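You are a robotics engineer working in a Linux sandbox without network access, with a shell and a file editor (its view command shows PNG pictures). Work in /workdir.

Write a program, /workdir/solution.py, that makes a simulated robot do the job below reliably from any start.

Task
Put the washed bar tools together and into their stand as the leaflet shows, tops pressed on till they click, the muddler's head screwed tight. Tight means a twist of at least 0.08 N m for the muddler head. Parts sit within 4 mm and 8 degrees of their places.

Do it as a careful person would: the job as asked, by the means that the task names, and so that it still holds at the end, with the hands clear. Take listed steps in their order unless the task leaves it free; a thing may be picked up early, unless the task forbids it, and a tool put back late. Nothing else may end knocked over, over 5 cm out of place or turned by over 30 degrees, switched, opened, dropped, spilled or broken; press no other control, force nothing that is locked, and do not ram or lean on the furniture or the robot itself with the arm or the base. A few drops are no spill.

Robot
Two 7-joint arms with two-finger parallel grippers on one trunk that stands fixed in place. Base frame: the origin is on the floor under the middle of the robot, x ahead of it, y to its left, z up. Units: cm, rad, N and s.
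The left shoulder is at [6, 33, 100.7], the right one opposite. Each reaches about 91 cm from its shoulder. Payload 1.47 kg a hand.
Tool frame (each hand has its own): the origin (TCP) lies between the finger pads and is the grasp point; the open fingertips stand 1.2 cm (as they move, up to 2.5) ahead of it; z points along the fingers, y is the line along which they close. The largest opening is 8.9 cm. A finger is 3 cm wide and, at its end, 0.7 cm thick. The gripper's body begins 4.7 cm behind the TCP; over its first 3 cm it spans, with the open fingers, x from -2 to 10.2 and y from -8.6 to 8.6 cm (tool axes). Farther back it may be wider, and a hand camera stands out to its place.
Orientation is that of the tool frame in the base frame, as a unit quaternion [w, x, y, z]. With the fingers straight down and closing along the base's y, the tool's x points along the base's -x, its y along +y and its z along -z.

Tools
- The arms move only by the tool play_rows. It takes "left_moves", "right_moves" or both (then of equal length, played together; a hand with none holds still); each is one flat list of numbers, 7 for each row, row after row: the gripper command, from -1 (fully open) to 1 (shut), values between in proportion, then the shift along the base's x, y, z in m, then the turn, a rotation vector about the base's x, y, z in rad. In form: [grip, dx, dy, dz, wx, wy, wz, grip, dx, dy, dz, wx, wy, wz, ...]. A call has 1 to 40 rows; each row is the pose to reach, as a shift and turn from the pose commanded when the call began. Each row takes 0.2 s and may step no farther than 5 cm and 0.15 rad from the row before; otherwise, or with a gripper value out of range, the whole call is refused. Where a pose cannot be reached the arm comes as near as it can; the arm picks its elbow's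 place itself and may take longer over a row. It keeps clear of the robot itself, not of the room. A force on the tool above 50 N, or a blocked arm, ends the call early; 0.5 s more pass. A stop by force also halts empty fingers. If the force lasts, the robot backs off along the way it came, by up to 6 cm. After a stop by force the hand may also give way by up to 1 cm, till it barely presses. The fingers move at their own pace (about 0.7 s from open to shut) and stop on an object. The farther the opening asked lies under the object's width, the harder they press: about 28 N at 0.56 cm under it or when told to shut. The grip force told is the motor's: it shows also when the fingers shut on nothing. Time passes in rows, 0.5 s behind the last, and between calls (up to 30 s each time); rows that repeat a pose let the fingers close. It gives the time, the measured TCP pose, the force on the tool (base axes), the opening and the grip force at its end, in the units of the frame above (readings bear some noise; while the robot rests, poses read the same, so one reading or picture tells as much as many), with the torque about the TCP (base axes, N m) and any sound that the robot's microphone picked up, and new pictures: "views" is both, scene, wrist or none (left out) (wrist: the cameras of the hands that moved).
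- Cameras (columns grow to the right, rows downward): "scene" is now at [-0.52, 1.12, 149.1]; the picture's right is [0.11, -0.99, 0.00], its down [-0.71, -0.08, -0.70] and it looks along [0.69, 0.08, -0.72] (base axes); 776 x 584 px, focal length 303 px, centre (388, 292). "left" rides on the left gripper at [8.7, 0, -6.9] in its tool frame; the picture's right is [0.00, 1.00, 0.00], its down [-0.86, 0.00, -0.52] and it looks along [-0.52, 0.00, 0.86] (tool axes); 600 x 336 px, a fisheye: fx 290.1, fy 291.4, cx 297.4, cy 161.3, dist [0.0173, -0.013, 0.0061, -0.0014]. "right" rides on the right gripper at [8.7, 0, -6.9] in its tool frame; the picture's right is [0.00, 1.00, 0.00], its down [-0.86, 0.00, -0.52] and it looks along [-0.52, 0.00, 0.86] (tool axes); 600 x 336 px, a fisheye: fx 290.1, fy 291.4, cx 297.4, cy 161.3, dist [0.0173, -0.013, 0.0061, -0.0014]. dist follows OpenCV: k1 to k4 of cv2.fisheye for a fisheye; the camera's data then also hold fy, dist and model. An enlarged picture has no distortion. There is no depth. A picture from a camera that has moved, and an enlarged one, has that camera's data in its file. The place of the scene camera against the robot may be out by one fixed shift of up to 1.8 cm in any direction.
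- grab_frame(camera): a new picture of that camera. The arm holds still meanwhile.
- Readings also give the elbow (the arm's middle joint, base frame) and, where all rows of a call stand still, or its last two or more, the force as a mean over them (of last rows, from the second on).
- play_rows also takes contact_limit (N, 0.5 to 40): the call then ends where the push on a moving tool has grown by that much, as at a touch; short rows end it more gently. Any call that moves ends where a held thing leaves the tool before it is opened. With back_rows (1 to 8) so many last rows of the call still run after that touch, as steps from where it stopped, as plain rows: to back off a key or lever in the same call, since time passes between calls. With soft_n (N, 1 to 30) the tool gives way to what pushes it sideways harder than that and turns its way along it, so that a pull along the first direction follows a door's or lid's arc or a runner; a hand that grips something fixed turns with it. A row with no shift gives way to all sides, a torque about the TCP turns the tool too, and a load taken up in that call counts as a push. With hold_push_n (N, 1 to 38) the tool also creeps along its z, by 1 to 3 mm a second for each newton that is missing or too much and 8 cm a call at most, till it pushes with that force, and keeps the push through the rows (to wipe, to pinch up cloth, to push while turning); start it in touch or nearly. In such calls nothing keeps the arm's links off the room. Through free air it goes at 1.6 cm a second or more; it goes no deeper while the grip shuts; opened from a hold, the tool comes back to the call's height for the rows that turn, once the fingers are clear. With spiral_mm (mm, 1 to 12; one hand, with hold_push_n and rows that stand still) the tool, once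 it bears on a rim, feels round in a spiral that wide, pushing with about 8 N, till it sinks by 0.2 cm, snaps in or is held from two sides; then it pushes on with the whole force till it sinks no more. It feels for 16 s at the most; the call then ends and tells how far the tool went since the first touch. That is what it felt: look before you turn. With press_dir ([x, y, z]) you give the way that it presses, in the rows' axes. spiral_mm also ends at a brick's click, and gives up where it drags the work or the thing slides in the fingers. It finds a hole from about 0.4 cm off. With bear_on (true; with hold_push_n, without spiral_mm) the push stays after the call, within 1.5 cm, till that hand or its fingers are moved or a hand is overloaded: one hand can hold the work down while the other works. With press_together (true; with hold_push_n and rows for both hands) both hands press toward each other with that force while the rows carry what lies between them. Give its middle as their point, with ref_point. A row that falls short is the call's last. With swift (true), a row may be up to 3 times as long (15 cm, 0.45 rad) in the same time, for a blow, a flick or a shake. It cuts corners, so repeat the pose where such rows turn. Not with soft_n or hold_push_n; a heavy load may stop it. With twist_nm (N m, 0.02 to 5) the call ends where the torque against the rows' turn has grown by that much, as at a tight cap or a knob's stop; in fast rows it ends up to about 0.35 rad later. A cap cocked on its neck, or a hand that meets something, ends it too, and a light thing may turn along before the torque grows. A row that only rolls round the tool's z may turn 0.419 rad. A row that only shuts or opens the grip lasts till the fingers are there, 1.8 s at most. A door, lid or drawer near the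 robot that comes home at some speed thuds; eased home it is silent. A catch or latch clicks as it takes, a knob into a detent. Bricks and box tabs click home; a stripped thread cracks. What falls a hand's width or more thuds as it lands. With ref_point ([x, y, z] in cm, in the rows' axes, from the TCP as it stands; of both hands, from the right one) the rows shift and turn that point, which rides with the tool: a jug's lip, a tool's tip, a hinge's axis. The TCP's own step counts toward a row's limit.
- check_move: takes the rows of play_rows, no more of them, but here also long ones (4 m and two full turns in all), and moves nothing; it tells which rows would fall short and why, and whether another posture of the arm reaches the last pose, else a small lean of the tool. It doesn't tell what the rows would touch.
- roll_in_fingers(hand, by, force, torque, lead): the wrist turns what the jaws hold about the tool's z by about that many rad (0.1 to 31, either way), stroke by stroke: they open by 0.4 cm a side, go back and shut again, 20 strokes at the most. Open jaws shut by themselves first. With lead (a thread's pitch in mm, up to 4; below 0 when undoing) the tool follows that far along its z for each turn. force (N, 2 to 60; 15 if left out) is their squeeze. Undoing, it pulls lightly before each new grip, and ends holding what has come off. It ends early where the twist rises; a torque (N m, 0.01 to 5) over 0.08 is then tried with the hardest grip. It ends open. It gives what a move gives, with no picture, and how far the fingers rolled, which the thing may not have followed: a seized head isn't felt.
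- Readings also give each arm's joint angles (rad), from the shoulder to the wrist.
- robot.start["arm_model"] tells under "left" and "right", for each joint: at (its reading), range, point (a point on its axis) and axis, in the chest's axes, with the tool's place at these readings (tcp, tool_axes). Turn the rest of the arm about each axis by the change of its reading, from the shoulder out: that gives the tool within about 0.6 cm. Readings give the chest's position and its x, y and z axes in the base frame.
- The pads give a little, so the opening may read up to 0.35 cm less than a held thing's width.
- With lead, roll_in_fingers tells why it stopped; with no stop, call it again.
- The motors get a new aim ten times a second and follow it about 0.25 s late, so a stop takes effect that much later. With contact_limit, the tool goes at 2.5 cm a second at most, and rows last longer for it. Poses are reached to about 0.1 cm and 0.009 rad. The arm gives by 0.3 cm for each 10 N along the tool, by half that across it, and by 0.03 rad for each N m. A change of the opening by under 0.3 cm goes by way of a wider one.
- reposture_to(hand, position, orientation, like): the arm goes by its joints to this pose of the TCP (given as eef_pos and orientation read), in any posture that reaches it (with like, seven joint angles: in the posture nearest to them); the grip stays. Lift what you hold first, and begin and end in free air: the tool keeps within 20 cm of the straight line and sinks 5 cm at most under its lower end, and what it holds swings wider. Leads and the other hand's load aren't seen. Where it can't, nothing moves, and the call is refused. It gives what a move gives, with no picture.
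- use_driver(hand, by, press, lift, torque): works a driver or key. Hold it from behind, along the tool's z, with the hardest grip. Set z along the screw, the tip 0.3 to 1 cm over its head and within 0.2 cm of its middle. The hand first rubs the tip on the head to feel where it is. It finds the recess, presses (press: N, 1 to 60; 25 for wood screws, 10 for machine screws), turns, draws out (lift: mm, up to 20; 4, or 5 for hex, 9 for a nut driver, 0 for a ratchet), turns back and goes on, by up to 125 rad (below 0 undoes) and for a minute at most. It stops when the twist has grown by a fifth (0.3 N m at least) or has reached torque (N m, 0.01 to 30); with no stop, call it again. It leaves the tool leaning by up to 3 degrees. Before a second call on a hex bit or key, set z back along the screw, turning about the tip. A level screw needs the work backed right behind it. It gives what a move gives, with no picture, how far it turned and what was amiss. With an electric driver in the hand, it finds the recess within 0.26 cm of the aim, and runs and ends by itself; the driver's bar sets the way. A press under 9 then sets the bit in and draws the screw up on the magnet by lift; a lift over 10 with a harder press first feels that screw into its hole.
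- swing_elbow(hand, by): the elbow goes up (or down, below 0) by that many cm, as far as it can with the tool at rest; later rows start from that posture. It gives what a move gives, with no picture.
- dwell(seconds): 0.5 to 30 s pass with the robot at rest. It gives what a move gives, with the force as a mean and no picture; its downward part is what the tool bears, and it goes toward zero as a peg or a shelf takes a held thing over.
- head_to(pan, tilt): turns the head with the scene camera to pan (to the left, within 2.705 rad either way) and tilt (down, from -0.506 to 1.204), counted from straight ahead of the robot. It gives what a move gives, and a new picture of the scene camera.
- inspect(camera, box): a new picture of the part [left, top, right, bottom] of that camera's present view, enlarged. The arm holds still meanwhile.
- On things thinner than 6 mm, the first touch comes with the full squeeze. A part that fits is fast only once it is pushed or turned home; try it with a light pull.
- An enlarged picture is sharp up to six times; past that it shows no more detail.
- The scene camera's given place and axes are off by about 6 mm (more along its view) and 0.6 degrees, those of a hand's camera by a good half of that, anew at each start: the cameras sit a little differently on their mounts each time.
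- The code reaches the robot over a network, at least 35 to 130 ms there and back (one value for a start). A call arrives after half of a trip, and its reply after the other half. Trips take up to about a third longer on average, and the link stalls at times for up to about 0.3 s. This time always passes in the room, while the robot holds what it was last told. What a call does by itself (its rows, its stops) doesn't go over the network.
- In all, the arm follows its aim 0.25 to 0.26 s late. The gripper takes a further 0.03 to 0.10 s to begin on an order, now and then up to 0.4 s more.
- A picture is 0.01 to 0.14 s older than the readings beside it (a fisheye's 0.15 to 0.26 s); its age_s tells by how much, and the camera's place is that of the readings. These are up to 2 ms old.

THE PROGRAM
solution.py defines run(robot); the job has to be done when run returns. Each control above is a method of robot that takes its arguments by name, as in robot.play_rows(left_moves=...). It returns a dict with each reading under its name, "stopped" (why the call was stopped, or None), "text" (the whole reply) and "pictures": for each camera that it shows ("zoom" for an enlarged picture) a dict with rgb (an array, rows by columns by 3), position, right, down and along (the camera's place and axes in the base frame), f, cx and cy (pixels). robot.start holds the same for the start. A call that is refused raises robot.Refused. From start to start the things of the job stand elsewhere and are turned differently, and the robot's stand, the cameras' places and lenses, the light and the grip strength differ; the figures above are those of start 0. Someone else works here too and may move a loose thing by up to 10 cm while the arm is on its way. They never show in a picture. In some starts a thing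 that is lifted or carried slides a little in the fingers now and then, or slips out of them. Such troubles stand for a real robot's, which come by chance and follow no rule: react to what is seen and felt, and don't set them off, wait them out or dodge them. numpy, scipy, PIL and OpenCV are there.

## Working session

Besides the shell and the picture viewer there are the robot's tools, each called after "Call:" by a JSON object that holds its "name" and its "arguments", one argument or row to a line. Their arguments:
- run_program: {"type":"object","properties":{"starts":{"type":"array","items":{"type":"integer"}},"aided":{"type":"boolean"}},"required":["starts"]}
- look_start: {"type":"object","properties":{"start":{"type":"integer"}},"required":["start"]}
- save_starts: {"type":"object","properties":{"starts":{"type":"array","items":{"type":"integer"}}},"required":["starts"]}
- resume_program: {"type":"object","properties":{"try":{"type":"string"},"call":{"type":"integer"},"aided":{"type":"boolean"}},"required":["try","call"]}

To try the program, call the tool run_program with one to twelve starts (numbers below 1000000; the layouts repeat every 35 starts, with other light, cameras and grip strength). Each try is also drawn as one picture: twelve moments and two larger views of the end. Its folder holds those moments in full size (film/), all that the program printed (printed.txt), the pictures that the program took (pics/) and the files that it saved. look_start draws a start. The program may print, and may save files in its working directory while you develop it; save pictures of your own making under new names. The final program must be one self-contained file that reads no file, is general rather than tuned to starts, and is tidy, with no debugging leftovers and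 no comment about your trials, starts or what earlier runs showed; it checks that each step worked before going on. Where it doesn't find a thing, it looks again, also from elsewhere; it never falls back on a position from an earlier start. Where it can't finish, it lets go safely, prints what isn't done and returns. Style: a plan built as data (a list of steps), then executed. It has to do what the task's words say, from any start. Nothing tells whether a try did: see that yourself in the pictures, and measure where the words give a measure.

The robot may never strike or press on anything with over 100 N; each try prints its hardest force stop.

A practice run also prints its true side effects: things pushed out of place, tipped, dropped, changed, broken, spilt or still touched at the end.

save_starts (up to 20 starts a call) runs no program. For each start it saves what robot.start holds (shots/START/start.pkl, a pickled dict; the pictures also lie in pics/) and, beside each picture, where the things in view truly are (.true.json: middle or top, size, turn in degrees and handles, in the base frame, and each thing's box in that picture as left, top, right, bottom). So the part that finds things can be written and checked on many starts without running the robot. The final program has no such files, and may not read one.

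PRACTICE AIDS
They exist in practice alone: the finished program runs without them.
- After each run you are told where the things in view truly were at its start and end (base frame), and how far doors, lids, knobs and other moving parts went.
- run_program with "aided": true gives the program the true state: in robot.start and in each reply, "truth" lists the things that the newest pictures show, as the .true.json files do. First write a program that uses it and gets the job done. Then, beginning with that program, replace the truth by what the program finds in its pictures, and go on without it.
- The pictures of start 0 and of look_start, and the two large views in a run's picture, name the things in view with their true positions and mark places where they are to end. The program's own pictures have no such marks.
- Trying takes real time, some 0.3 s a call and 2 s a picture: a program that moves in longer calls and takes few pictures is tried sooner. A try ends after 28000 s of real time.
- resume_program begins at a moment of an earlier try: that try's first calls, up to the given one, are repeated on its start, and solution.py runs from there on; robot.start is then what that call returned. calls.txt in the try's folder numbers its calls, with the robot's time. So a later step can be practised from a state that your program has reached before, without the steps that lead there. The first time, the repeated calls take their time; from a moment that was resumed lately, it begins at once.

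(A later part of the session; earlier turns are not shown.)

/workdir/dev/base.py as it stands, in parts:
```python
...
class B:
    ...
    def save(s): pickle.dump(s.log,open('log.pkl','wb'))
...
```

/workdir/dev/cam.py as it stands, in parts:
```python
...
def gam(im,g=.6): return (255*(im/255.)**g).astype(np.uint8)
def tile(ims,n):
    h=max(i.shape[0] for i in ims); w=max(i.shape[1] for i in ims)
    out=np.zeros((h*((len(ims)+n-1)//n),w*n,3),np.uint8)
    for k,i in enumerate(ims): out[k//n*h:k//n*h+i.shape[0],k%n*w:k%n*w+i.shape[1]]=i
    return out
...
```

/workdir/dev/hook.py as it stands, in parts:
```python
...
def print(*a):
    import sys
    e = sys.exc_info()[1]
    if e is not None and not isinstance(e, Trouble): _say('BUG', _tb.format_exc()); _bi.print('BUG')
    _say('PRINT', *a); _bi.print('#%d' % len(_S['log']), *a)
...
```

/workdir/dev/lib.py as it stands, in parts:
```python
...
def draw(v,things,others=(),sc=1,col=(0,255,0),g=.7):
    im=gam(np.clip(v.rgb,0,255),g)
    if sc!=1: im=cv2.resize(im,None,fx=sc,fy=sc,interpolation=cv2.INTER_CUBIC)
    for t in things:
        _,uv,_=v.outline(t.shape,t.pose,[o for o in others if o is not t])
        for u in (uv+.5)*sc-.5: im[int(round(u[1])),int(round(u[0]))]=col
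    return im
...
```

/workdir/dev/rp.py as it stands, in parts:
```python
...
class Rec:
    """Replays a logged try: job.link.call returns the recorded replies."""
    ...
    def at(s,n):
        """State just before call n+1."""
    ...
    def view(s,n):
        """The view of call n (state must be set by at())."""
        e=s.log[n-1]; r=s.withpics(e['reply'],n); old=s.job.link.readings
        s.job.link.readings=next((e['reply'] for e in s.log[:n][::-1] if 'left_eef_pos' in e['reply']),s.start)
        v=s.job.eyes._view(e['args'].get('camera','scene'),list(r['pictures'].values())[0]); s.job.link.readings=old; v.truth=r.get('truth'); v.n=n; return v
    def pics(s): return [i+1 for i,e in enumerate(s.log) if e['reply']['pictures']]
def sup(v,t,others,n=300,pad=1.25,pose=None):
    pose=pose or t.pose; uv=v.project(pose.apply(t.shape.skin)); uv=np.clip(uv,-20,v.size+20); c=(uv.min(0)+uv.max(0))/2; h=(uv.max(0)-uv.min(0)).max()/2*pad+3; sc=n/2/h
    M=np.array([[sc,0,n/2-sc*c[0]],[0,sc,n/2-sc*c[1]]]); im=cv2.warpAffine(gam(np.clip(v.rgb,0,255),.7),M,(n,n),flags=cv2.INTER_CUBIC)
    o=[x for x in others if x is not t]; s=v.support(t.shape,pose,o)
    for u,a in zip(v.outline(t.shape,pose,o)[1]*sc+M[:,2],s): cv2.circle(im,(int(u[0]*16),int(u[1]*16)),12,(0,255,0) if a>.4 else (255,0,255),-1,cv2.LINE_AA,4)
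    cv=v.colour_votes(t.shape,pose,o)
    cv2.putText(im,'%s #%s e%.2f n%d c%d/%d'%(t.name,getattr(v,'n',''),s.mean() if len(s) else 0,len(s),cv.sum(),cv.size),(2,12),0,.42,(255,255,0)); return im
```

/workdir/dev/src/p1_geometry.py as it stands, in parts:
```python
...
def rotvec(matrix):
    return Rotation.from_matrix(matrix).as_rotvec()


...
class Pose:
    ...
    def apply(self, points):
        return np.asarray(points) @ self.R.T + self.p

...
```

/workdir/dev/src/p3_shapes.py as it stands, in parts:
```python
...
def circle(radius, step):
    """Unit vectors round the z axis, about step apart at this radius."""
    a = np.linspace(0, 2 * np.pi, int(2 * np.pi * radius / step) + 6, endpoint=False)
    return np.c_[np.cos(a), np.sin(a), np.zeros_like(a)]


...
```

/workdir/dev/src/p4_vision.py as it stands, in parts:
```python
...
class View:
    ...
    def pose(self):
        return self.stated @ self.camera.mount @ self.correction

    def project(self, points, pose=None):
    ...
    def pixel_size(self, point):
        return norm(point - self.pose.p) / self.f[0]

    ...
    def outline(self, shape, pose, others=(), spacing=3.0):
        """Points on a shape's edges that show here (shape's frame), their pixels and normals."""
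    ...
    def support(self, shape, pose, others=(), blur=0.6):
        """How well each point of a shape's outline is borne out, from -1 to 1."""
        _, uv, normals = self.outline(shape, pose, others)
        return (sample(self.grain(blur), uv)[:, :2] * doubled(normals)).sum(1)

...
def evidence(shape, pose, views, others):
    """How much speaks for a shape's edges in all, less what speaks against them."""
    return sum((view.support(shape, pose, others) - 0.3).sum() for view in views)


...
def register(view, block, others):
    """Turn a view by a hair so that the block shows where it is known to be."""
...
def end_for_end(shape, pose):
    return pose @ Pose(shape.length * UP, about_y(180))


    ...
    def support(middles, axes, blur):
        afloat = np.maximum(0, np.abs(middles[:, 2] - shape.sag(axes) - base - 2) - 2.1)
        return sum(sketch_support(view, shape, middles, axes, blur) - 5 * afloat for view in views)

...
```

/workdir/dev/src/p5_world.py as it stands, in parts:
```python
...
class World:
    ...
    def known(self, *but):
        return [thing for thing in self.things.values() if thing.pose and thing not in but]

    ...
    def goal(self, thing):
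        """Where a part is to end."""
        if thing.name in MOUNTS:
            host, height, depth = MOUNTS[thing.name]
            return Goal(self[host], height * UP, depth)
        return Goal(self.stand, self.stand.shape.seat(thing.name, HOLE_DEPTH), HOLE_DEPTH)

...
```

```bash
cd /workdir/runs; grep -n -B10 -A40 "other way" 019_start42/trace.txt | cut -c1-230; tail -qn1 019_start*/trace.txt; cat ../dev/rp.py ../dev/x7.py
```

```text
165-#538 t956 close_on head gap 2.69 of 2.70 F[1.3 0.1 0. ] (2s)
166-#539 t960    play_rows right {'twist_nm': 0.15} []  [71.64, -14.7, 97.24] F [0.5, -0.8, 0.5] T [-0.15, 0.05, -0.01] g 2.69
167-#542 t965 close_on head gap 2.71 of 2.70 F[-0.2 -0.3  0.1] (2s)
168-#543 t968    play_rows right {'twist_nm': 0.15} []  [71.56, -14.62, 97.18] F [1.5, -1.2, 0.5] T [-0.02, -0.04, 0.0] g 2.71
169-#546 t973 close_on head gap 2.69 of 2.70 F[-0.8 -0.4  0.6] (2s)
170-#547 t977    play_rows right {'twist_nm': 0.15} [] stopped in row 13 (right hand): the torque grew by the amount asked; the commanded pose is [71.63, -14.61, 97.25] F [1.3, -0.5, 0.6] T [0.02, 0.0, -0.16] g 2.69
171-#549 t979 twist 0.137 screwed 990 (2s)
172-#551 t981 twist 0.162 screwed 990 (3s)
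173-#561 t1002 ===== put large thimble
174-#561 t1002 transfer large thimble left p30 h-17 r1.6 o5.2 -> left p30 h-29 r1.6 o5.2 (0s)
175:#568 t1015 PRINT the large thimble is the other way round
176-#572 t1020 ===== put large thimble
177-#572 t1020 transfer large thimble NONE (0s)
178-#572 t1020 transfer large thimble NONE (0s)
179-#572 t1020 rescue large thimble [65.18 15.24 86.60] tilt 180.0 yaw 0 right p45 h45 r1.2 o5.2 -> right p45 h-0 r1.4 o5.2 m1.5 w3.40 [54.96 14.89 81.90] tilt 90.0 yaw 0 (28s)
180-#580 t1062 confirm large thimble [65.15 15.18 86.60] tilt 180.0 yaw -0 score 0.60 TRUE d[ 0.05 -0.02  0.  ] yaw 258.0 {'tilt': 0} stand [71.26 -8.11] (5s)
181-#585 t1069 close_on large thimble gap 3.39 of 3.40 F[-0.5 -0.3  0.6] (2s)
182-#591 t1082 in hand large thimble [54.96 15.01 84.48] tilt 92.8 yaw -183 moved [-0.04  0.08  0.15] score 0.81 n20 TRUE d[-0.04  0.08  0.02] yaw 0.0 {'tilt': 90}
183-#594 t1086    play_rows right {'contact_limit': 3} [] stopped in row 5 (right hand): the force on the tool changed by as much as was asked; the  [56.86, 14.92, 82.89] F [0.5, -0.5, -0.3] T [0.01, 0.05, 0.01] g 3.39
184-#594 t1086 lower large thimble True short -0.07 off [-0.12  0.11] (3s)
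185-#611 t1117 fit_fallen large thimble at [57.6 15.2 82.5] views 3: [54.90 15.38 81.69] tilt 90.0 yaw -180 score 0.89 (11s)
186-#611 t1117 hunt large thimble [54.90 15.38 81.69] tilt 90.0 yaw -180 TRUE d[ 0.    0.09 -0.01] yaw 0.0 {'tilt': 90} (42s)
187-#611 t1117 ===== put large thimble
188-#611 t1117 transfer large thimble NONE (0s)
189-#611 t1117 transfer large thimble NONE (0s)
190-#611 t1117 rescue large thimble [54.90 15.38 81.69] tilt 90.0 yaw -180 left p15 h-180 r1.6 o5.2 -> left p75 h-14 r1.4 o5.2 m1.4 w3.40 stand (24s)
191-#619 t1161 confirm large thimble [54.75 15.33 81.69] tilt 90.0 yaw -180 score 0.74 TRUE d[-0.15  0.04 -0.01] yaw 0.0 {'tilt': 90} stand [71.26 -8.11] (5s)
192-#624 t1168 close_on large thimble gap 3.34 of 3.40 F[ 0.6 -0.6  0.6] (3s)
193-#630 t1182 in hand large thimble [66.09 0.15 86.38] tilt 1.5 yaw -179 moved [0.02 0.09 0.01] score 0.55 n20 TRUE d[-0.1   0.03 -0.12] yaw -43.0 {'tilt': 180}
194-#637 t1195    play_rows left {'contact_limit': 3} [] stopped in row 28 (left hand): the force on the tool changed by as much as was asked; the  [64.49, -0.03, 86.37] F [0.1, 0.2, 0.6] T [0.01, -0.06, -0.03] g 3.34
195-#637 t1195 lower large thimble True short -0.11 off [-0.03 -0.02] (14s)
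196-#642 t1198 confirm large thimble [66.03 0.07 80.80] tilt 0.7 yaw -179 score 0.46 TRUE d[ 0.07  0.07 -0.  ] yaw -43.0 {'tilt': 180} stand [71.21 -8.12] (6s)
197-#646 t1206 ===== put small thimble
198-#646 t1206 transfer small thimble right p40 h24 r1.6 o4.4 -> right p40 h55 r1.1 o4.4 (1s)
199-#653 t1219 confirm small thimble [55.50 -10.79 80.00] tilt 0.0 yaw 0 score 0.96 TRUE d[0.   0.11 0.  ] yaw 147.0 {'tilt': 0} stand [71.26 -8.11] (3s)
200-#659 t1226 close_on small thimble gap 2.62 of 2.60 F[0.1 0.2 0.9] (1s)
201-#665 t1237 in hand small thimble [65.48 -5.03 86.49] tilt 0.4 yaw 31 moved [-0.04  0.08  0.  ] score 0.82 n2 TRUE d[-0.03  0.15 -0.11] yaw 178.0 {'tilt': 0}
202-#669 t1246    play_rows right {'contact_limit': 3} [] stopped in row 26 (right hand): the force on the tool changed by as much as was asked; the [64.97, -5.78, 87.34] F [0.8, -0.7, -0.3] T [0.01, 0.01, -0.02] g 2.62
203-#669 t1246 lower small thimble True short -0.07 off [ 0.   -0.02] (9s)
204-#673 t1249 confirm small thimble [65.42 -5.10 80.80] tilt 0.1 yaw 31 score 0.99 TRUE d[0.02 0.11 0.  ] yaw 178.0 {'tilt': 0} stand [71.22 -8.11] (5s)
205-#677 t1259 ===== put pick 1
206-#677 t1259 transfer pick 1 right p33 h1 r1.6 o3.0 -> right p33 h21 r1.6 o3.0 (0s)
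207-#684 t1270 confirm pick 1 [59.09 -30.31 80.60] tilt 1.1 yaw -1 score 0.92 TRUE d[ 0.05  0.01 -0.  ] yaw -1.0 {'tilt': 2} stand [71.26 -8.11] (3s)
208-#689 t1275 close_on pick 1 gap 1.20 of 1.18 F[ 0.4 -0.8 -0.3] (2s)
209-#695 t1290 in hand pick 1 [65.03 -10.07 86.39] tilt 0.6 yaw 21 moved [0.04 0.03 0.  ] score 0.79 n2 TRUE d[-0.    0.06 -0.01] yaw 21.0 {'tilt': 1}
210-#699 t1300    play_rows right {'contact_limit': 3} [] stopped in row 27 (right hand): the force on the tool changed by as much as was asked; the [64.55, -10.39, 90.45] F [-0.7, -0.9, -0.2] T [0.01, -0.01, -0.03] g 1.2
211-#699 t1300 lower pick 1 True short -0.01 off [0.01 0.  ] (8s)
212-#703 t1303 confirm pick 1 [65.13 -10.10 80.80] tilt 3.6 yaw 21 score 0.77 TRUE d[ 0.05  0.03 -0.  ] yaw 21.0 {'tilt': 4} stand [71.27 -8.12] (3s)
213-#707 t1309 ===== put pick 2
214-#707 t1309 transfer pick 2 right p25 h-6 r1.6 o3.0 -> right p25 h-72 r1.3 o2.4 (0s)
215-#715 t1320 confirm pick 2 [59.06 -37.31 80.60] tilt 1.3 yaw -1 score 0.70 TRUE d[-0. -0. -0.] yaw -1.0 {'tilt': 2} stand [71.26 -8.11] (5s)
#715 t1280 real time 2581 s cpu 118 s mem 453 MB
#739 t1317 real time 2662 s cpu 137 s mem 445 MB
#721 t1266 real time 2494 s cpu 126 s mem 454 MB
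#2521 t3754 real time 8108 s cpu 621 s mem 506 MB
#738 t1299 real time 2573 s cpu 141 s mem 446 MB
#814 t1454 real time 2920 s cpu 218 s mem 453 MB
#746 t1266 real time 2571 s cpu 123 s mem 453 MB
#814 t1485 real time 2951 s cpu 210 s mem 455 MB
#713 t1217 real time 2498 s cpu 113 s mem 453 MB
#738 t1247 real time 2528 s cpu 113 s mem 453 MB
from lib import *
import os
class Rec:
    """Replays a logged try: job.link.call returns the recorded replies."""
    class Refused(Exception): pass
    def __init__(s,run):
        s.dir=f'/workdir/runs/{run}'; d=pickle.load(open(s.dir+'/log.pkl','rb')); s.log=d['log']; s.end=d['end']; s.file=dict(zip([0]+s.pics(),sorted({int(f.split('_')[0]) for f in os.listdir(s.dir+'/pics')}))); s.start=s.withpics(d['start'],0); s.n=0
        s.job=Job(s); s.w=s.job.world
        n=[i for i,e in enumerate(s.log) if e['name']=='head_to'][0]+1; s.at(n-1); s.job.eyes.turn_head(0,0)
    def withpics(s,r,n):
        r=dict(r); r['pictures']={c:dict(p,rgb=cv2.imread(f'{s.dir}/pics/{s.file[n]:03d}_{c}.png')[...,::-1].copy()) for c,p in r['pictures'].items()}; return r
    def __getattr__(s,name):
        def f(**k):
            e=s.log[s.n]; s.n+=1; assert e['name']==name,(s.n,e['name'],name); return s.withpics(e['reply'],s.n)
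        return f
    def at(s,n):
        """State just before call n+1."""
        s.n=n; j=s.job; sn=s.log[n]['snap'] if n<len(s.log) else s.end; P=lambda p:p and Pose(*p)
        for k,p in sn['things'].items(): j.world[k].pose=P(p)
        for k,p in sn['mounts'].items(): j.eyes.cameras[k].mount=P(p)
        for h in j.hands:
            l,ho,aim=sn['hands'][h.name]; h.load=l and j.world[l]; h.hold=P(ho); h.aim=P(aim)
        j.link.readings=next((e['reply'] for e in s.log[:n][::-1] if 'left_eef_pos' in e['reply']),s.start)
        return j
    def view(s,n):
        """The view of call n (state must be set by at())."""
        e=s.log[n-1]; r=s.withpics(e['reply'],n); old=s.job.link.readings
        s.job.link.readings=next((e['reply'] for e in s.log[:n][::-1] if 'left_eef_pos' in e['reply']),s.start)
        v=s.job.eyes._view(e['args'].get('camera','scene'),list(r['pictures'].values())[0]); s.job.link.readings=old; v.truth=r.get('truth'); v.n=n; return v
    def pics(s): return [i+1 for i,e in enumerate(s.log) if e['reply']['pictures']]
def sup(v,t,others,n=300,pad=1.25,pose=None):
    pose=pose or t.pose; uv=v.project(pose.apply(t.shape.skin)); uv=np.clip(uv,-20,v.size+20); c=(uv.min(0)+uv.max(0))/2; h=(uv.max(0)-uv.min(0)).max()/2*pad+3; sc=n/2/h
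    M=np.array([[sc,0,n/2-sc*c[0]],[0,sc,n/2-sc*c[1]]]); im=cv2.warpAffine(gam(np.clip(v.rgb,0,255),.7),M,(n,n),flags=cv2.INTER_CUBIC)
    o=[x for x in others if x is not t]; s=v.support(t.shape,pose,o)
    for u,a in zip(v.outline(t.shape,pose,o)[1]*sc+M[:,2],s): cv2.circle(im,(int(u[0]*16),int(u[1]*16)),12,(0,255,0) if a>.4 else (255,0,255),-1,cv2.LINE_AA,4)
    cv=v.colour_votes(t.shape,pose,o)
    cv2.putText(im,'%s #%s e%.2f n%d c%d/%d'%(t.name,getattr(v,'n',''),s.mean() if len(s) else 0,len(s),cv.sum(),cv.size),(2,12),0,.42,(255,255,0)); return im
from rp import *
ims=[]
def row(run,end,name,k=3,at=None):
    r=Rec(run); j=r.at(at or end); t=j.world[name]
    for n in [n for n in r.pics() if n<=end and r.log[n-1]['args'].get('camera')!='scene'][-k:]:
        v=r.view(n); im=draw(v,[t] if t.pose else [],j.world.known()); im=cv2.resize(im,(300,int(300*im.shape[0]/im.shape[1])),interpolation=cv2.INTER_AREA); cv2.putText(im,'%s #%d %s'%(run[4:],n,name),(2,12),0,.42,(255,255,0)); ims.append(im)
if __name__=='__main__':
  for a in eval(sys.argv[1]): row(*a)
  save(tile(ims,6))
```

```bash
cd /workdir/dev; cat lib.py | head -60; grep -n "thimble" ../runs/019_start42/trace.txt | head -12 | cut -c1-200; cat > z1.py <<'E'
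from rp import *
r=Rec('019_start42'); 
print([(n,r.log[n-1]['name'],r.log[n-1]['args'].get('camera')) for n in range(562,572)])
j=r.at(567); t=j.world['large thimble']; ims=[]
for n in [n for n in r.pics() if 564<=n<=568]+[n for n in r.pics() if 576<=n<=580]:
    v=r.view(n); 
    ims.append(sup(v,t,j.world.known(),400))
    v2=cv2.resize(gam(v.rgb,.7),(400,400)); ims.append(v2)
    print(n,[round(float(evidence(t.shape.hollow,p,[v],j.world.known(t))),1) for p in (t.pose,end_for_end(t.shape,t.pose))],[len(v.support(t.shape.hollow,p,j.world.known(t))) for p in (t.pose,end_for_end(t.shape,t.pose))])
save(tile(ims,4))
E
OMP_NUM_THREADS=1 python3 z1.py
```

```text
import glob,pickle,sys,time
for f in sorted(glob.glob('/workdir/dev/src/p*.py')): exec(compile(open(f).read(),f,'exec'))
from cam import tile,save,gam,grid
np.set_printoptions(linewidth=200,suppress=True,precision=3)
TN={'brass shaker body':'body','bitters bottle':'bottle','wooden muddler handle':'handle','large thimble measure':'large thimble','small thimble measure':'small thimble','brass stirrer':'stirrer','cocktail pick':'pick','julep strainer':'julep','lemon reamer':'reamer','brass strainer top':'top','brass shaker cap':'cap','muddler head':'head'}
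def qpose(st,h):
    w,x,y,z=st[h+'_orientation']; return Pose(st[h+'_eef_pos'],Rotation.from_quat([x,y,z,w]).as_matrix())
def load(run):
    L=pickle.load(open(f'/workdir/runs/{run}/log.pkl','rb')); C={'scene':Camera('scene',1.5),'left':Camera('left',.4),'right':Camera('right',.4)}; V=[]
    for e in L:
        g=[(qpose(e['state'],h),gripper(e['state'][h+'_finger_gap']),.03) for h in('left','right')] if e['state'] else []
        v=View(e['pic'],C[e['cam']],g); v.tag=e['tag']; v.truth=e['truth']; v.state=e['state']; V.append(v)
    return V,C
def truths(s):
    from g4 import truth
    out=[]
    for t in truth(s):
        k=TN[t['name']]; out.append(Thing(k,Pose([*t['centre'][:2],t['foot_top_z'][0]],about_z(t['yaw']+90 if k in('stirrer','julep') else 0))))
    return out
def draw(v,things,others=(),sc=1,col=(0,255,0),g=.7):
    im=gam(np.clip(v.rgb,0,255),g)
    if sc!=1: im=cv2.resize(im,None,fx=sc,fy=sc,interpolation=cv2.INTER_CUBIC)
    for t in things:
        _,uv,_=v.outline(t.shape,t.pose,[o for o in others if o is not t])
        for u in (uv+.5)*sc-.5: im[int(round(u[1])),int(round(u[0]))]=col
    return im
def crop(v,t,others=(),n=300,pad=1.25):
    uv=v.project(t.cloud()); c=(uv.min(0)+uv.max(0))/2; h=(uv.max(0)-uv.min(0)).max()/2*pad+3; sc=n/2/h
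    M=np.array([[sc,0,n/2-sc*c[0]],[0,sc,n/2-sc*c[1]]]); im=cv2.warpAffine(gam(np.clip(v.rgb,0,255),.7),M,(n,n),flags=cv2.INTER_CUBIC)
    for u in v.outline(t.shape,t.pose,[o for o in others if o is not t])[1]*sc+M[:,2]: cv2.circle(im,(int(u[0]*16),int(u[1]*16)),10,(0,255,0),-1,cv2.LINE_AA,4)
    return im
S0={0:(71.4,6.8),1:(60.2,5.6),2:(66,6),3:(61.6,-1.8),4:(72,-4),5:(71.2,6.2),6:(66.2,2.8),7:(70.2,-9.2),8:(61.8,3.4),9:(66.4,7.8)}
def loadcal(s):
    out=pickle.load(open('/workdir/dev/cal011.pkl','rb')); V,C=load(f'011_start{s}')
    for k in C: C[k].mount=Pose(*out[s][2][k])
    return V,C,Thing('stand',Pose(*out[s][:2]))
def rect(v,frame,xr,yr,sc,g=.7):
    Y,X=np.meshgrid(np.arange(yr[1],yr[0],-1/sc),np.arange(xr[1],xr[0],-1/sc)); uv=v.project(frame.apply(np.stack([X,Y,0*X],-1))).astype(np.float32)
    return gam(np.clip(cv2.remap(v.rgb,uv,None,cv2.INTER_CUBIC),0,255),g)
def scene(s):
    V,C,st=loadcal(s); T=truths(s); j=[t for t in T if t.kind=='julep'][0]; W=[v for v in V if v.tag in('over','half','cal')]
    rk=Thing('rack'); rk.pose=fit(rk.shape,Pose([*j.pose.p[:2],83.8],j.pose.R),W,(1,1,0,0,0,.1),others=T).pose
    T.append(Thing('pourer',rk.pose@Pose(rk.shape.seat('pourer',1.6))))
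    return V,C,st,rk,T,W
12:      large thimble [65.21 15.29 80.00] tilt 0.0 yaw 0
13:      small thimble [55.54 -10.82 80.00] tilt 0.0 yaw 0
75:#221 t386 PRINT no longer in place: small thimble
76:#225 t391 identify [('small thimble', '[55.52 -10.82 80.00] tilt 0.0 yaw 0', np.True_)] (1s)
79:#229 t402 PRINT no longer in place: large thimble
80:#233 t406 identify [('large thimble', '[65.19 15.29 80.00] tilt 0.0 yaw 0', np.True_)] (1s)
173:#561 t1002 ===== put large thimble
174:#561 t1002 transfer large thimble left p30 h-17 r1.6 o5.2 -> left p30 h-29 r1.6 o5.2 (0s)
175:#568 t1015 PRINT the large thimble is the other way round
176:#572 t1020 ===== put large thimble
177:#572 t1020 transfer large thimble NONE (0s)
178:#572 t1020 transfer large thimble NONE (0s)
[(562, 'reposture_to', None), (563, 'play_rows', None), (564, 'dwell', None), (565, 'grab_frame', 'left'), (566, 'play_rows', None), (567, 'dwell', None), (568, 'inspect', 'left'), (569, 'play_rows', None), (570, 'reposture_to', None), (571, 'inspect', 'scene')]
565 [-3.2, 0.0] [19, 0]
568 [-19.6, 0.0] [94, 0]
576 [0.0, 0.0] [0, 0]
579 [0.0, 0.0] [0, 0]
580 [0.0, 0.0] [0, 0]
```

View /workdir/runs/019_start39/film.png

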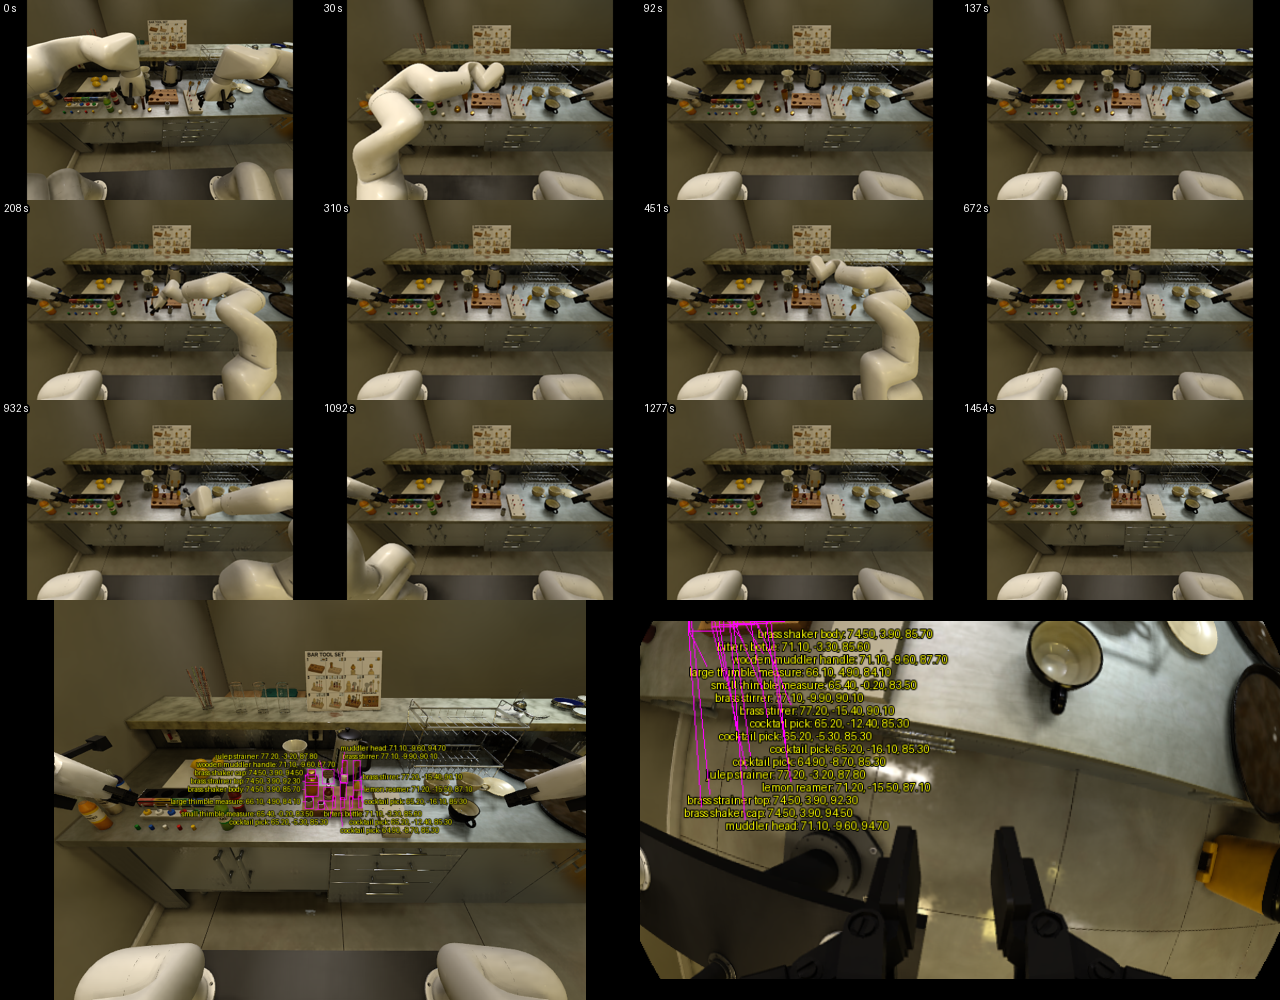

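View /tmp/a.png

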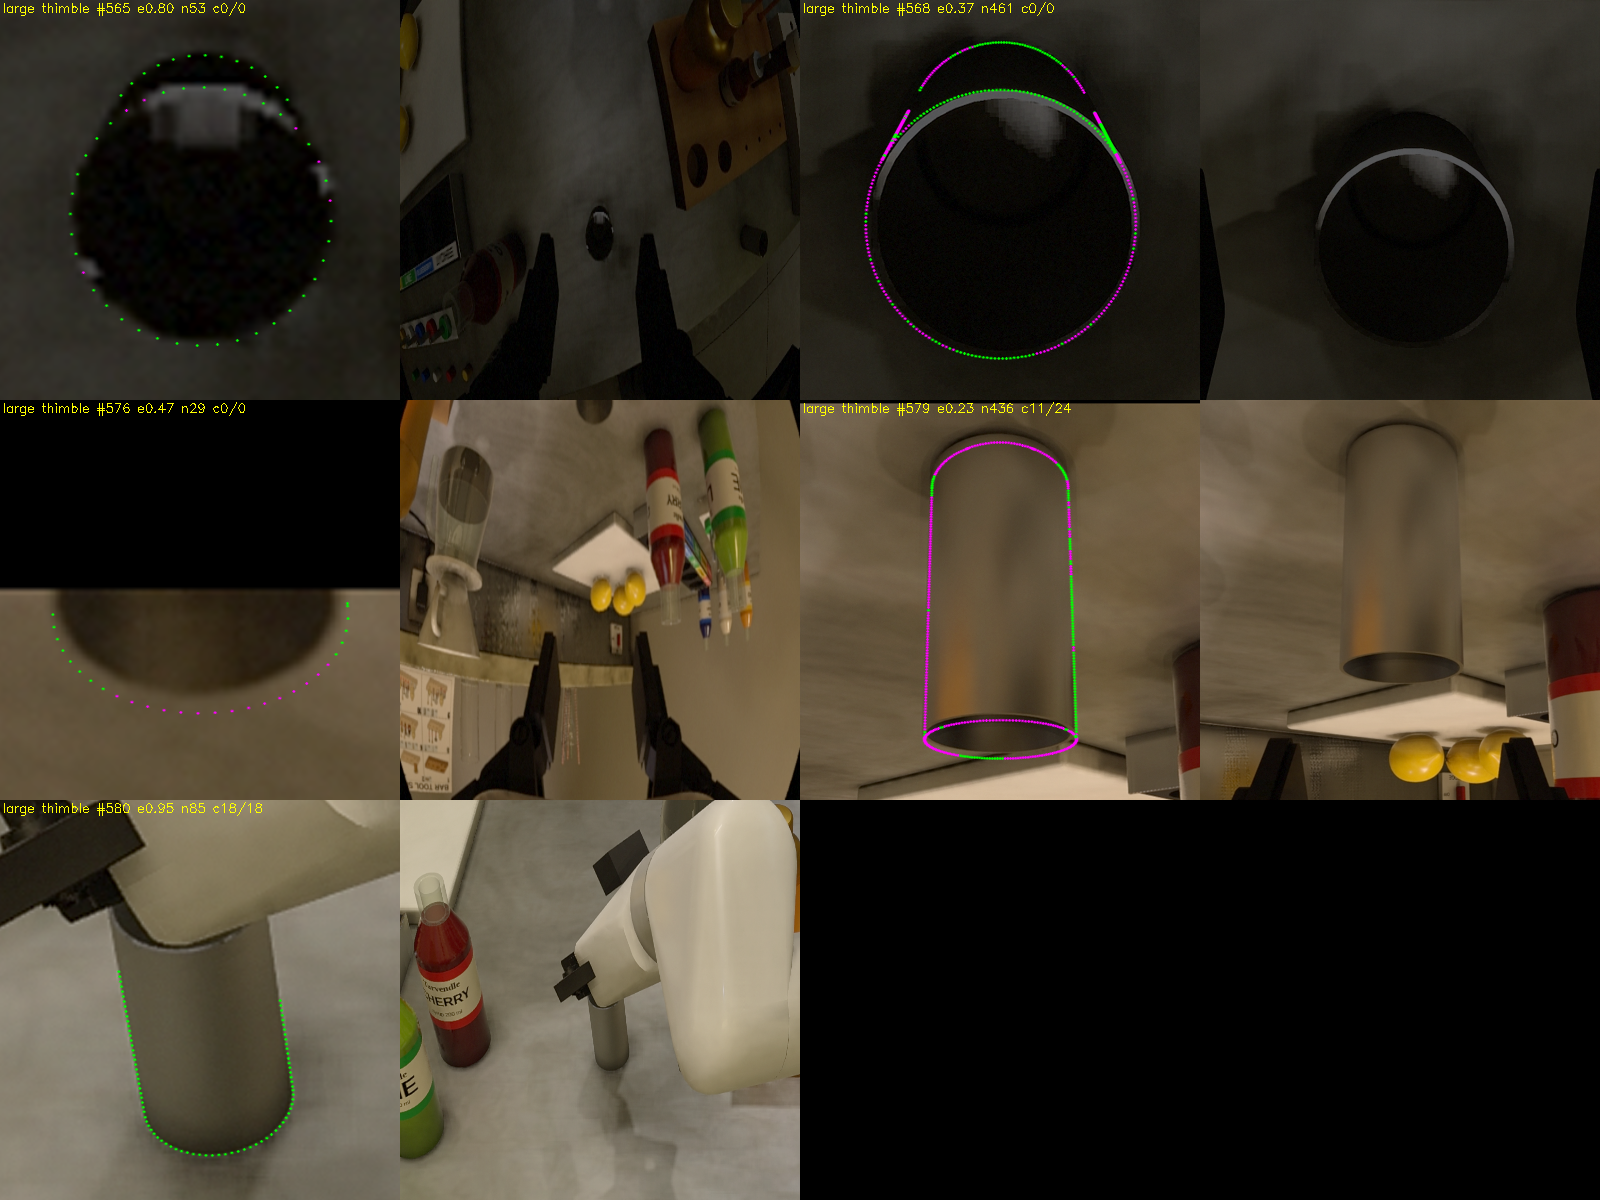

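```bash
cd /workdir/dev; cat > z2.py <<'E'
from rp import *
r=Rec('019_start17'); ims=[]
for end in (254,266):
  j=r.at(end); t=j.world['stirrer 2']; W=j.world
  print({k:(c.mount.p,np.degrees(rotvec(c.mount.R))) for k,c in j.eyes.cameras.items()})
  print(t.pose.p,t.pose.tilt,W.stand.pose.p,W.stand.pose.yaw,W.goal(t).pose.p)
  for n in [n for n in r.pics() if end-2<=n<=end]:
    v=r.view(n)
    if v.camera.name=='scene': register(v,W.stand,W.known(W.stand)); print('corr',np.degrees(rotvec(v.correction.R)))
    print(n,v.camera.name,v.size,[ (x['name'],x['centre'],x.get('tilt'),x.get('foot_top_z')) for x in v.truth if 'stirrer' in x['name']])
    im=draw(v,[t,W.stand],W.known(),sc=1); s=700/max(im.shape[:2]); ims.append(cv2.resize(im,None,fx=s,fy=s,interpolation=cv2.INTER_AREA))
save(tile(ims[:2],2))
E
OMP_NUM_THREADS=1 python3 z2.py; grep -n "=====\|PRINT\|True short" ../runs/019_start17/trace.txt | cut -c1-150 | sed -n 1,70p
```

```text
{'scene': (array([ 0.361,  0.195, -0.095]), array([ 0.081, -0.197, -0.005])), 'left': (array([ 0.045, -0.074, -0.734]), array([ 0.273, -0.251,  0.117])), 'right': (array([ 0.193,  0.25 , -0.265]), array([-0.232,  0.137,  0.099]))}
[ 61.934 -20.313  86.404] 1.1947582470111553 [56.213 -8.17  84.   ] -0.07700371632975589 [ 62.197 -20.379  80.8  ]
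253 right [600 600] [('brass stirrer', [57.2, -29.0, 89.9], 0, [80.6, 99.3]), ('brass stirrer', [62.3, -20.5, 95.8], 0, [86.4, 105.1])]
corr [ 0.013 -0.056  0.   ]
254 scene [776 584] [('brass stirrer', [57.2, -29.0, 89.9], 0, [80.6, 99.3]), ('brass stirrer', [62.3, -20.5, 95.8], 0, [86.4, 105.1])]
{'scene': (array([ 0.361,  0.195, -0.095]), array([ 0.081, -0.197, -0.005])), 'left': (array([ 0.045, -0.074, -0.734]), array([ 0.273, -0.251,  0.117])), 'right': (array([ 0.193,  0.25 , -0.265]), array([-0.232,  0.137,  0.099]))}
[ 62.193 -20.379  86.359] 0.20657426864645595 [56.193 -8.175 84.   ] -0.07700371632975589 [ 62.177 -20.383  80.8  ]
265 right [600 600] [('brass stirrer', [57.2, -29.0, 89.9], 0, [80.6, 99.3]), ('brass stirrer', [62.4, -20.5, 95.7], 1, [86.4, 105.1])]
corr [ 0.004 -0.051  0.   ]
266 scene [776 584] [('brass stirrer', [57.2, -29.0, 89.9], 0, [80.6, 99.3]), ('brass stirrer', [62.4, -20.5, 95.7], 1, [86.4, 105.1])]
28:#51 t62 ===== put body
34:#73 t136 lower body True short 0.02 off [0.02 0.1 ] (10s)
36:#81 t146 ===== press_on top
42:#104 t191 lower top True short -0.01 off [0.1  0.02] (6s)
44:#113 t200 ===== press_on cap
49:#129 t229 PRINT the cap left the fingers
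62:#235 t437 ===== put stirrer 2
96:#364 t594 PRINT the stirrer 2 does not go in
111:#418 t660 lower stirrer 2 True short 0.02 off [-0.05  0.11] (16s)
114:#426 t667 ===== put stirrer 2
148:#548 t813 PRINT the stirrer 2 does not go in
160:#593 t872 lower stirrer 2 True short -0.02 off [-0.15  0.05] (14s)
163:#601 t879 ===== put stirrer 2
197:#735 t1040 PRINT the stirrer 2 does not go in
209:#778 t1097 lower stirrer 2 True short -0.01 off [-0.07  0.11] (13s)
212:#786 t1104 ===== put stirrer 2
246:#917 t1263 PRINT the stirrer 2 does not go in
258:#958 t1322 lower stirrer 2 True short 0.00 off [-0.22  0.12] (14s)
261:#966 t1329 ===== put stirrer 2
295:#1088 t1480 PRINT the stirrer 2 does not go in
307:#1136 t1541 lower stirrer 2 True short -0.01 off [-0.17  0.02] (13s)
310:#1144 t1548 ===== put stirrer 2
344:#1274 t1709 PRINT the stirrer 2 does not go in
374:#1388 t1838 lower stirrer 2 True short -0.03 off [-0.11  0.18] (15s)
377:#1396 t1846 ===== put julep
384:#1411 t1897 PRINT the hand finds no room to set the julep down
385:#1411 t1897 PRINT the hand finds no room to set the julep down
391:#1440 t1962 ===== put julep
399:#1465 t2044 lower julep True short 0.01 off [-0.01 -0.04] (12s)
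402:#1473 t2057 ===== put stirrer 1
436:#1607 t2223 PRINT the stirrer 1 does not go in
439:#1617 t2242 lower stirrer 1 True short -0.02 off [-0.08  0.05] (13s)
442:#1625 t2250 ===== put stirrer 1
476:#1747 t2407 PRINT the stirrer 1 does not go in
488:#1792 t2461 lower stirrer 1 True short -0.02 off [-0.07  0.06] (14s)
491:#1800 t2469 ===== put stirrer 1
525:#1928 t2632 lower stirrer 1 True short -0.01 off [-0.23  0.02] (12s)
528:#1936 t2641 ===== put reamer
534:#1960 t2696 lower reamer True short 0.01 off [-0.11  0.12] (11s)
537:#1969 t2704 ===== put handle
543:#1994 t2756 lower handle True short 0.23 off [-0.02 -0.05] (13s)
546:#2002 t2768 ===== put bottle
552:#2027 t2820 lower bottle True short 0.25 off [0.09 0.01] (11s)
555:#2035 t2832 ===== press_on pourer
561:#2059 t2880 lower pourer True short 0.02 off [-0.03  0.13] (8s)
564:#2068 t2889 ===== put head
570:#2093 t2938 lower head True short -0.02 off [0.05 0.05] (5s)
573:#2101 t2946 ===== screw head
604:#2183 t3109 ===== put large thimble
610:#2209 t3154 lower large thimble True short -0.01 off [-0.13  0.03] (11s)
613:#2217 t3163 ===== put small thimble
619:#2240 t3205 lower small thimble True short -0.01 off [0.03 0.02] (10s)
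622:#2248 t3215 ===== put pick 1
628:#2271 t3260 lower pick 1 True short 0.01 off [ 0.06 -0.07] (9s)
631:#2279 t3269 ===== put pick 2
637:#2309 t3335 lower pick 2 True short -0.01 off [ 0.08 -0.07] (8s)
640:#2317 t3345 ===== put pick 3
646:#2341 t3388 lower pick 3 True short -0.01 off [-0.07 -0.14] (9s)
649:#2349 t3397 ===== put pick 4
655:#2372 t3439 lower pick 4 True short 0.02 off [0.08 0.03] (9s)
665:#2444 t3573 ===== put stirrer 2
671:#2467 t3622 lower stirrer 2 True short -0.01 off [-0.05 -0.06] (10s)
678:#2509 t3708 ===== press_on cap
683:#2509 t3708 PRINT no grip on the cap keeps clear of the other things
685:#2521 t3754 PRINT not done: press_on cap
```

View /tmp/a.png

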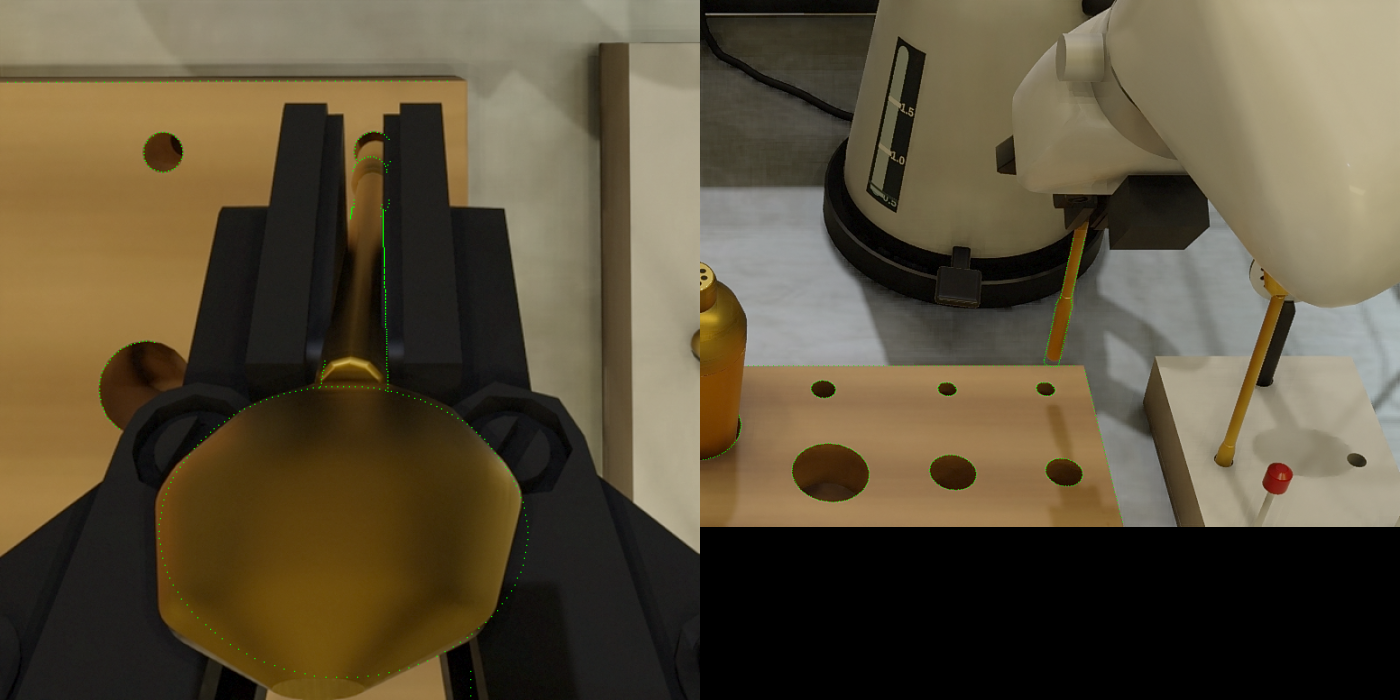

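```bash
cd /workdir/dev; cat > z2.py <<'E'
from rp import *
def foot(v,t,others,poses,n=400,h=1.6):
    c=v.project(t.pose.apply([0,0,-0.3])); sc=n/2/(h/v.pixel_size(t.pose.p))
    M=np.array([[sc,0,n/2-sc*c[0]],[0,sc,n/2-sc*c[1]]]); im=cv2.warpAffine(gam(v.rgb,.7),M,(n,n),flags=cv2.INTER_CUBIC)
    for sh,p,col in poses:
        for u in v.outline(sh,p,others)[1]*sc+M[:,2]: cv2.circle(im,(int(u[0]*16),int(u[1]*16)),12,col,-1,cv2.LINE_AA,4)
    return im
if __name__=='__main__':
 r=Rec('019_start17'); ims=[]
 for end in (254,266):
  j=r.at(end); t=j.world['stirrer 2']; W=j.world
  for n in [n for n in r.pics() if end-2<=n<=end]:
    v=r.view(n)
    if v.camera.name=='scene': register(v,W.stand,W.known(W.stand))
    ims.append(foot(v,t,[],[]))
    ims.append(foot(v,t,[],[(t.shape,t.pose,(0,255,0)),(W.stand.shape,W.stand.pose,(0,255,255))]))
 save(tile(ims,4))
E
OMP_NUM_THREADS=1 python3 z2.py
```

```text
(no output)
```

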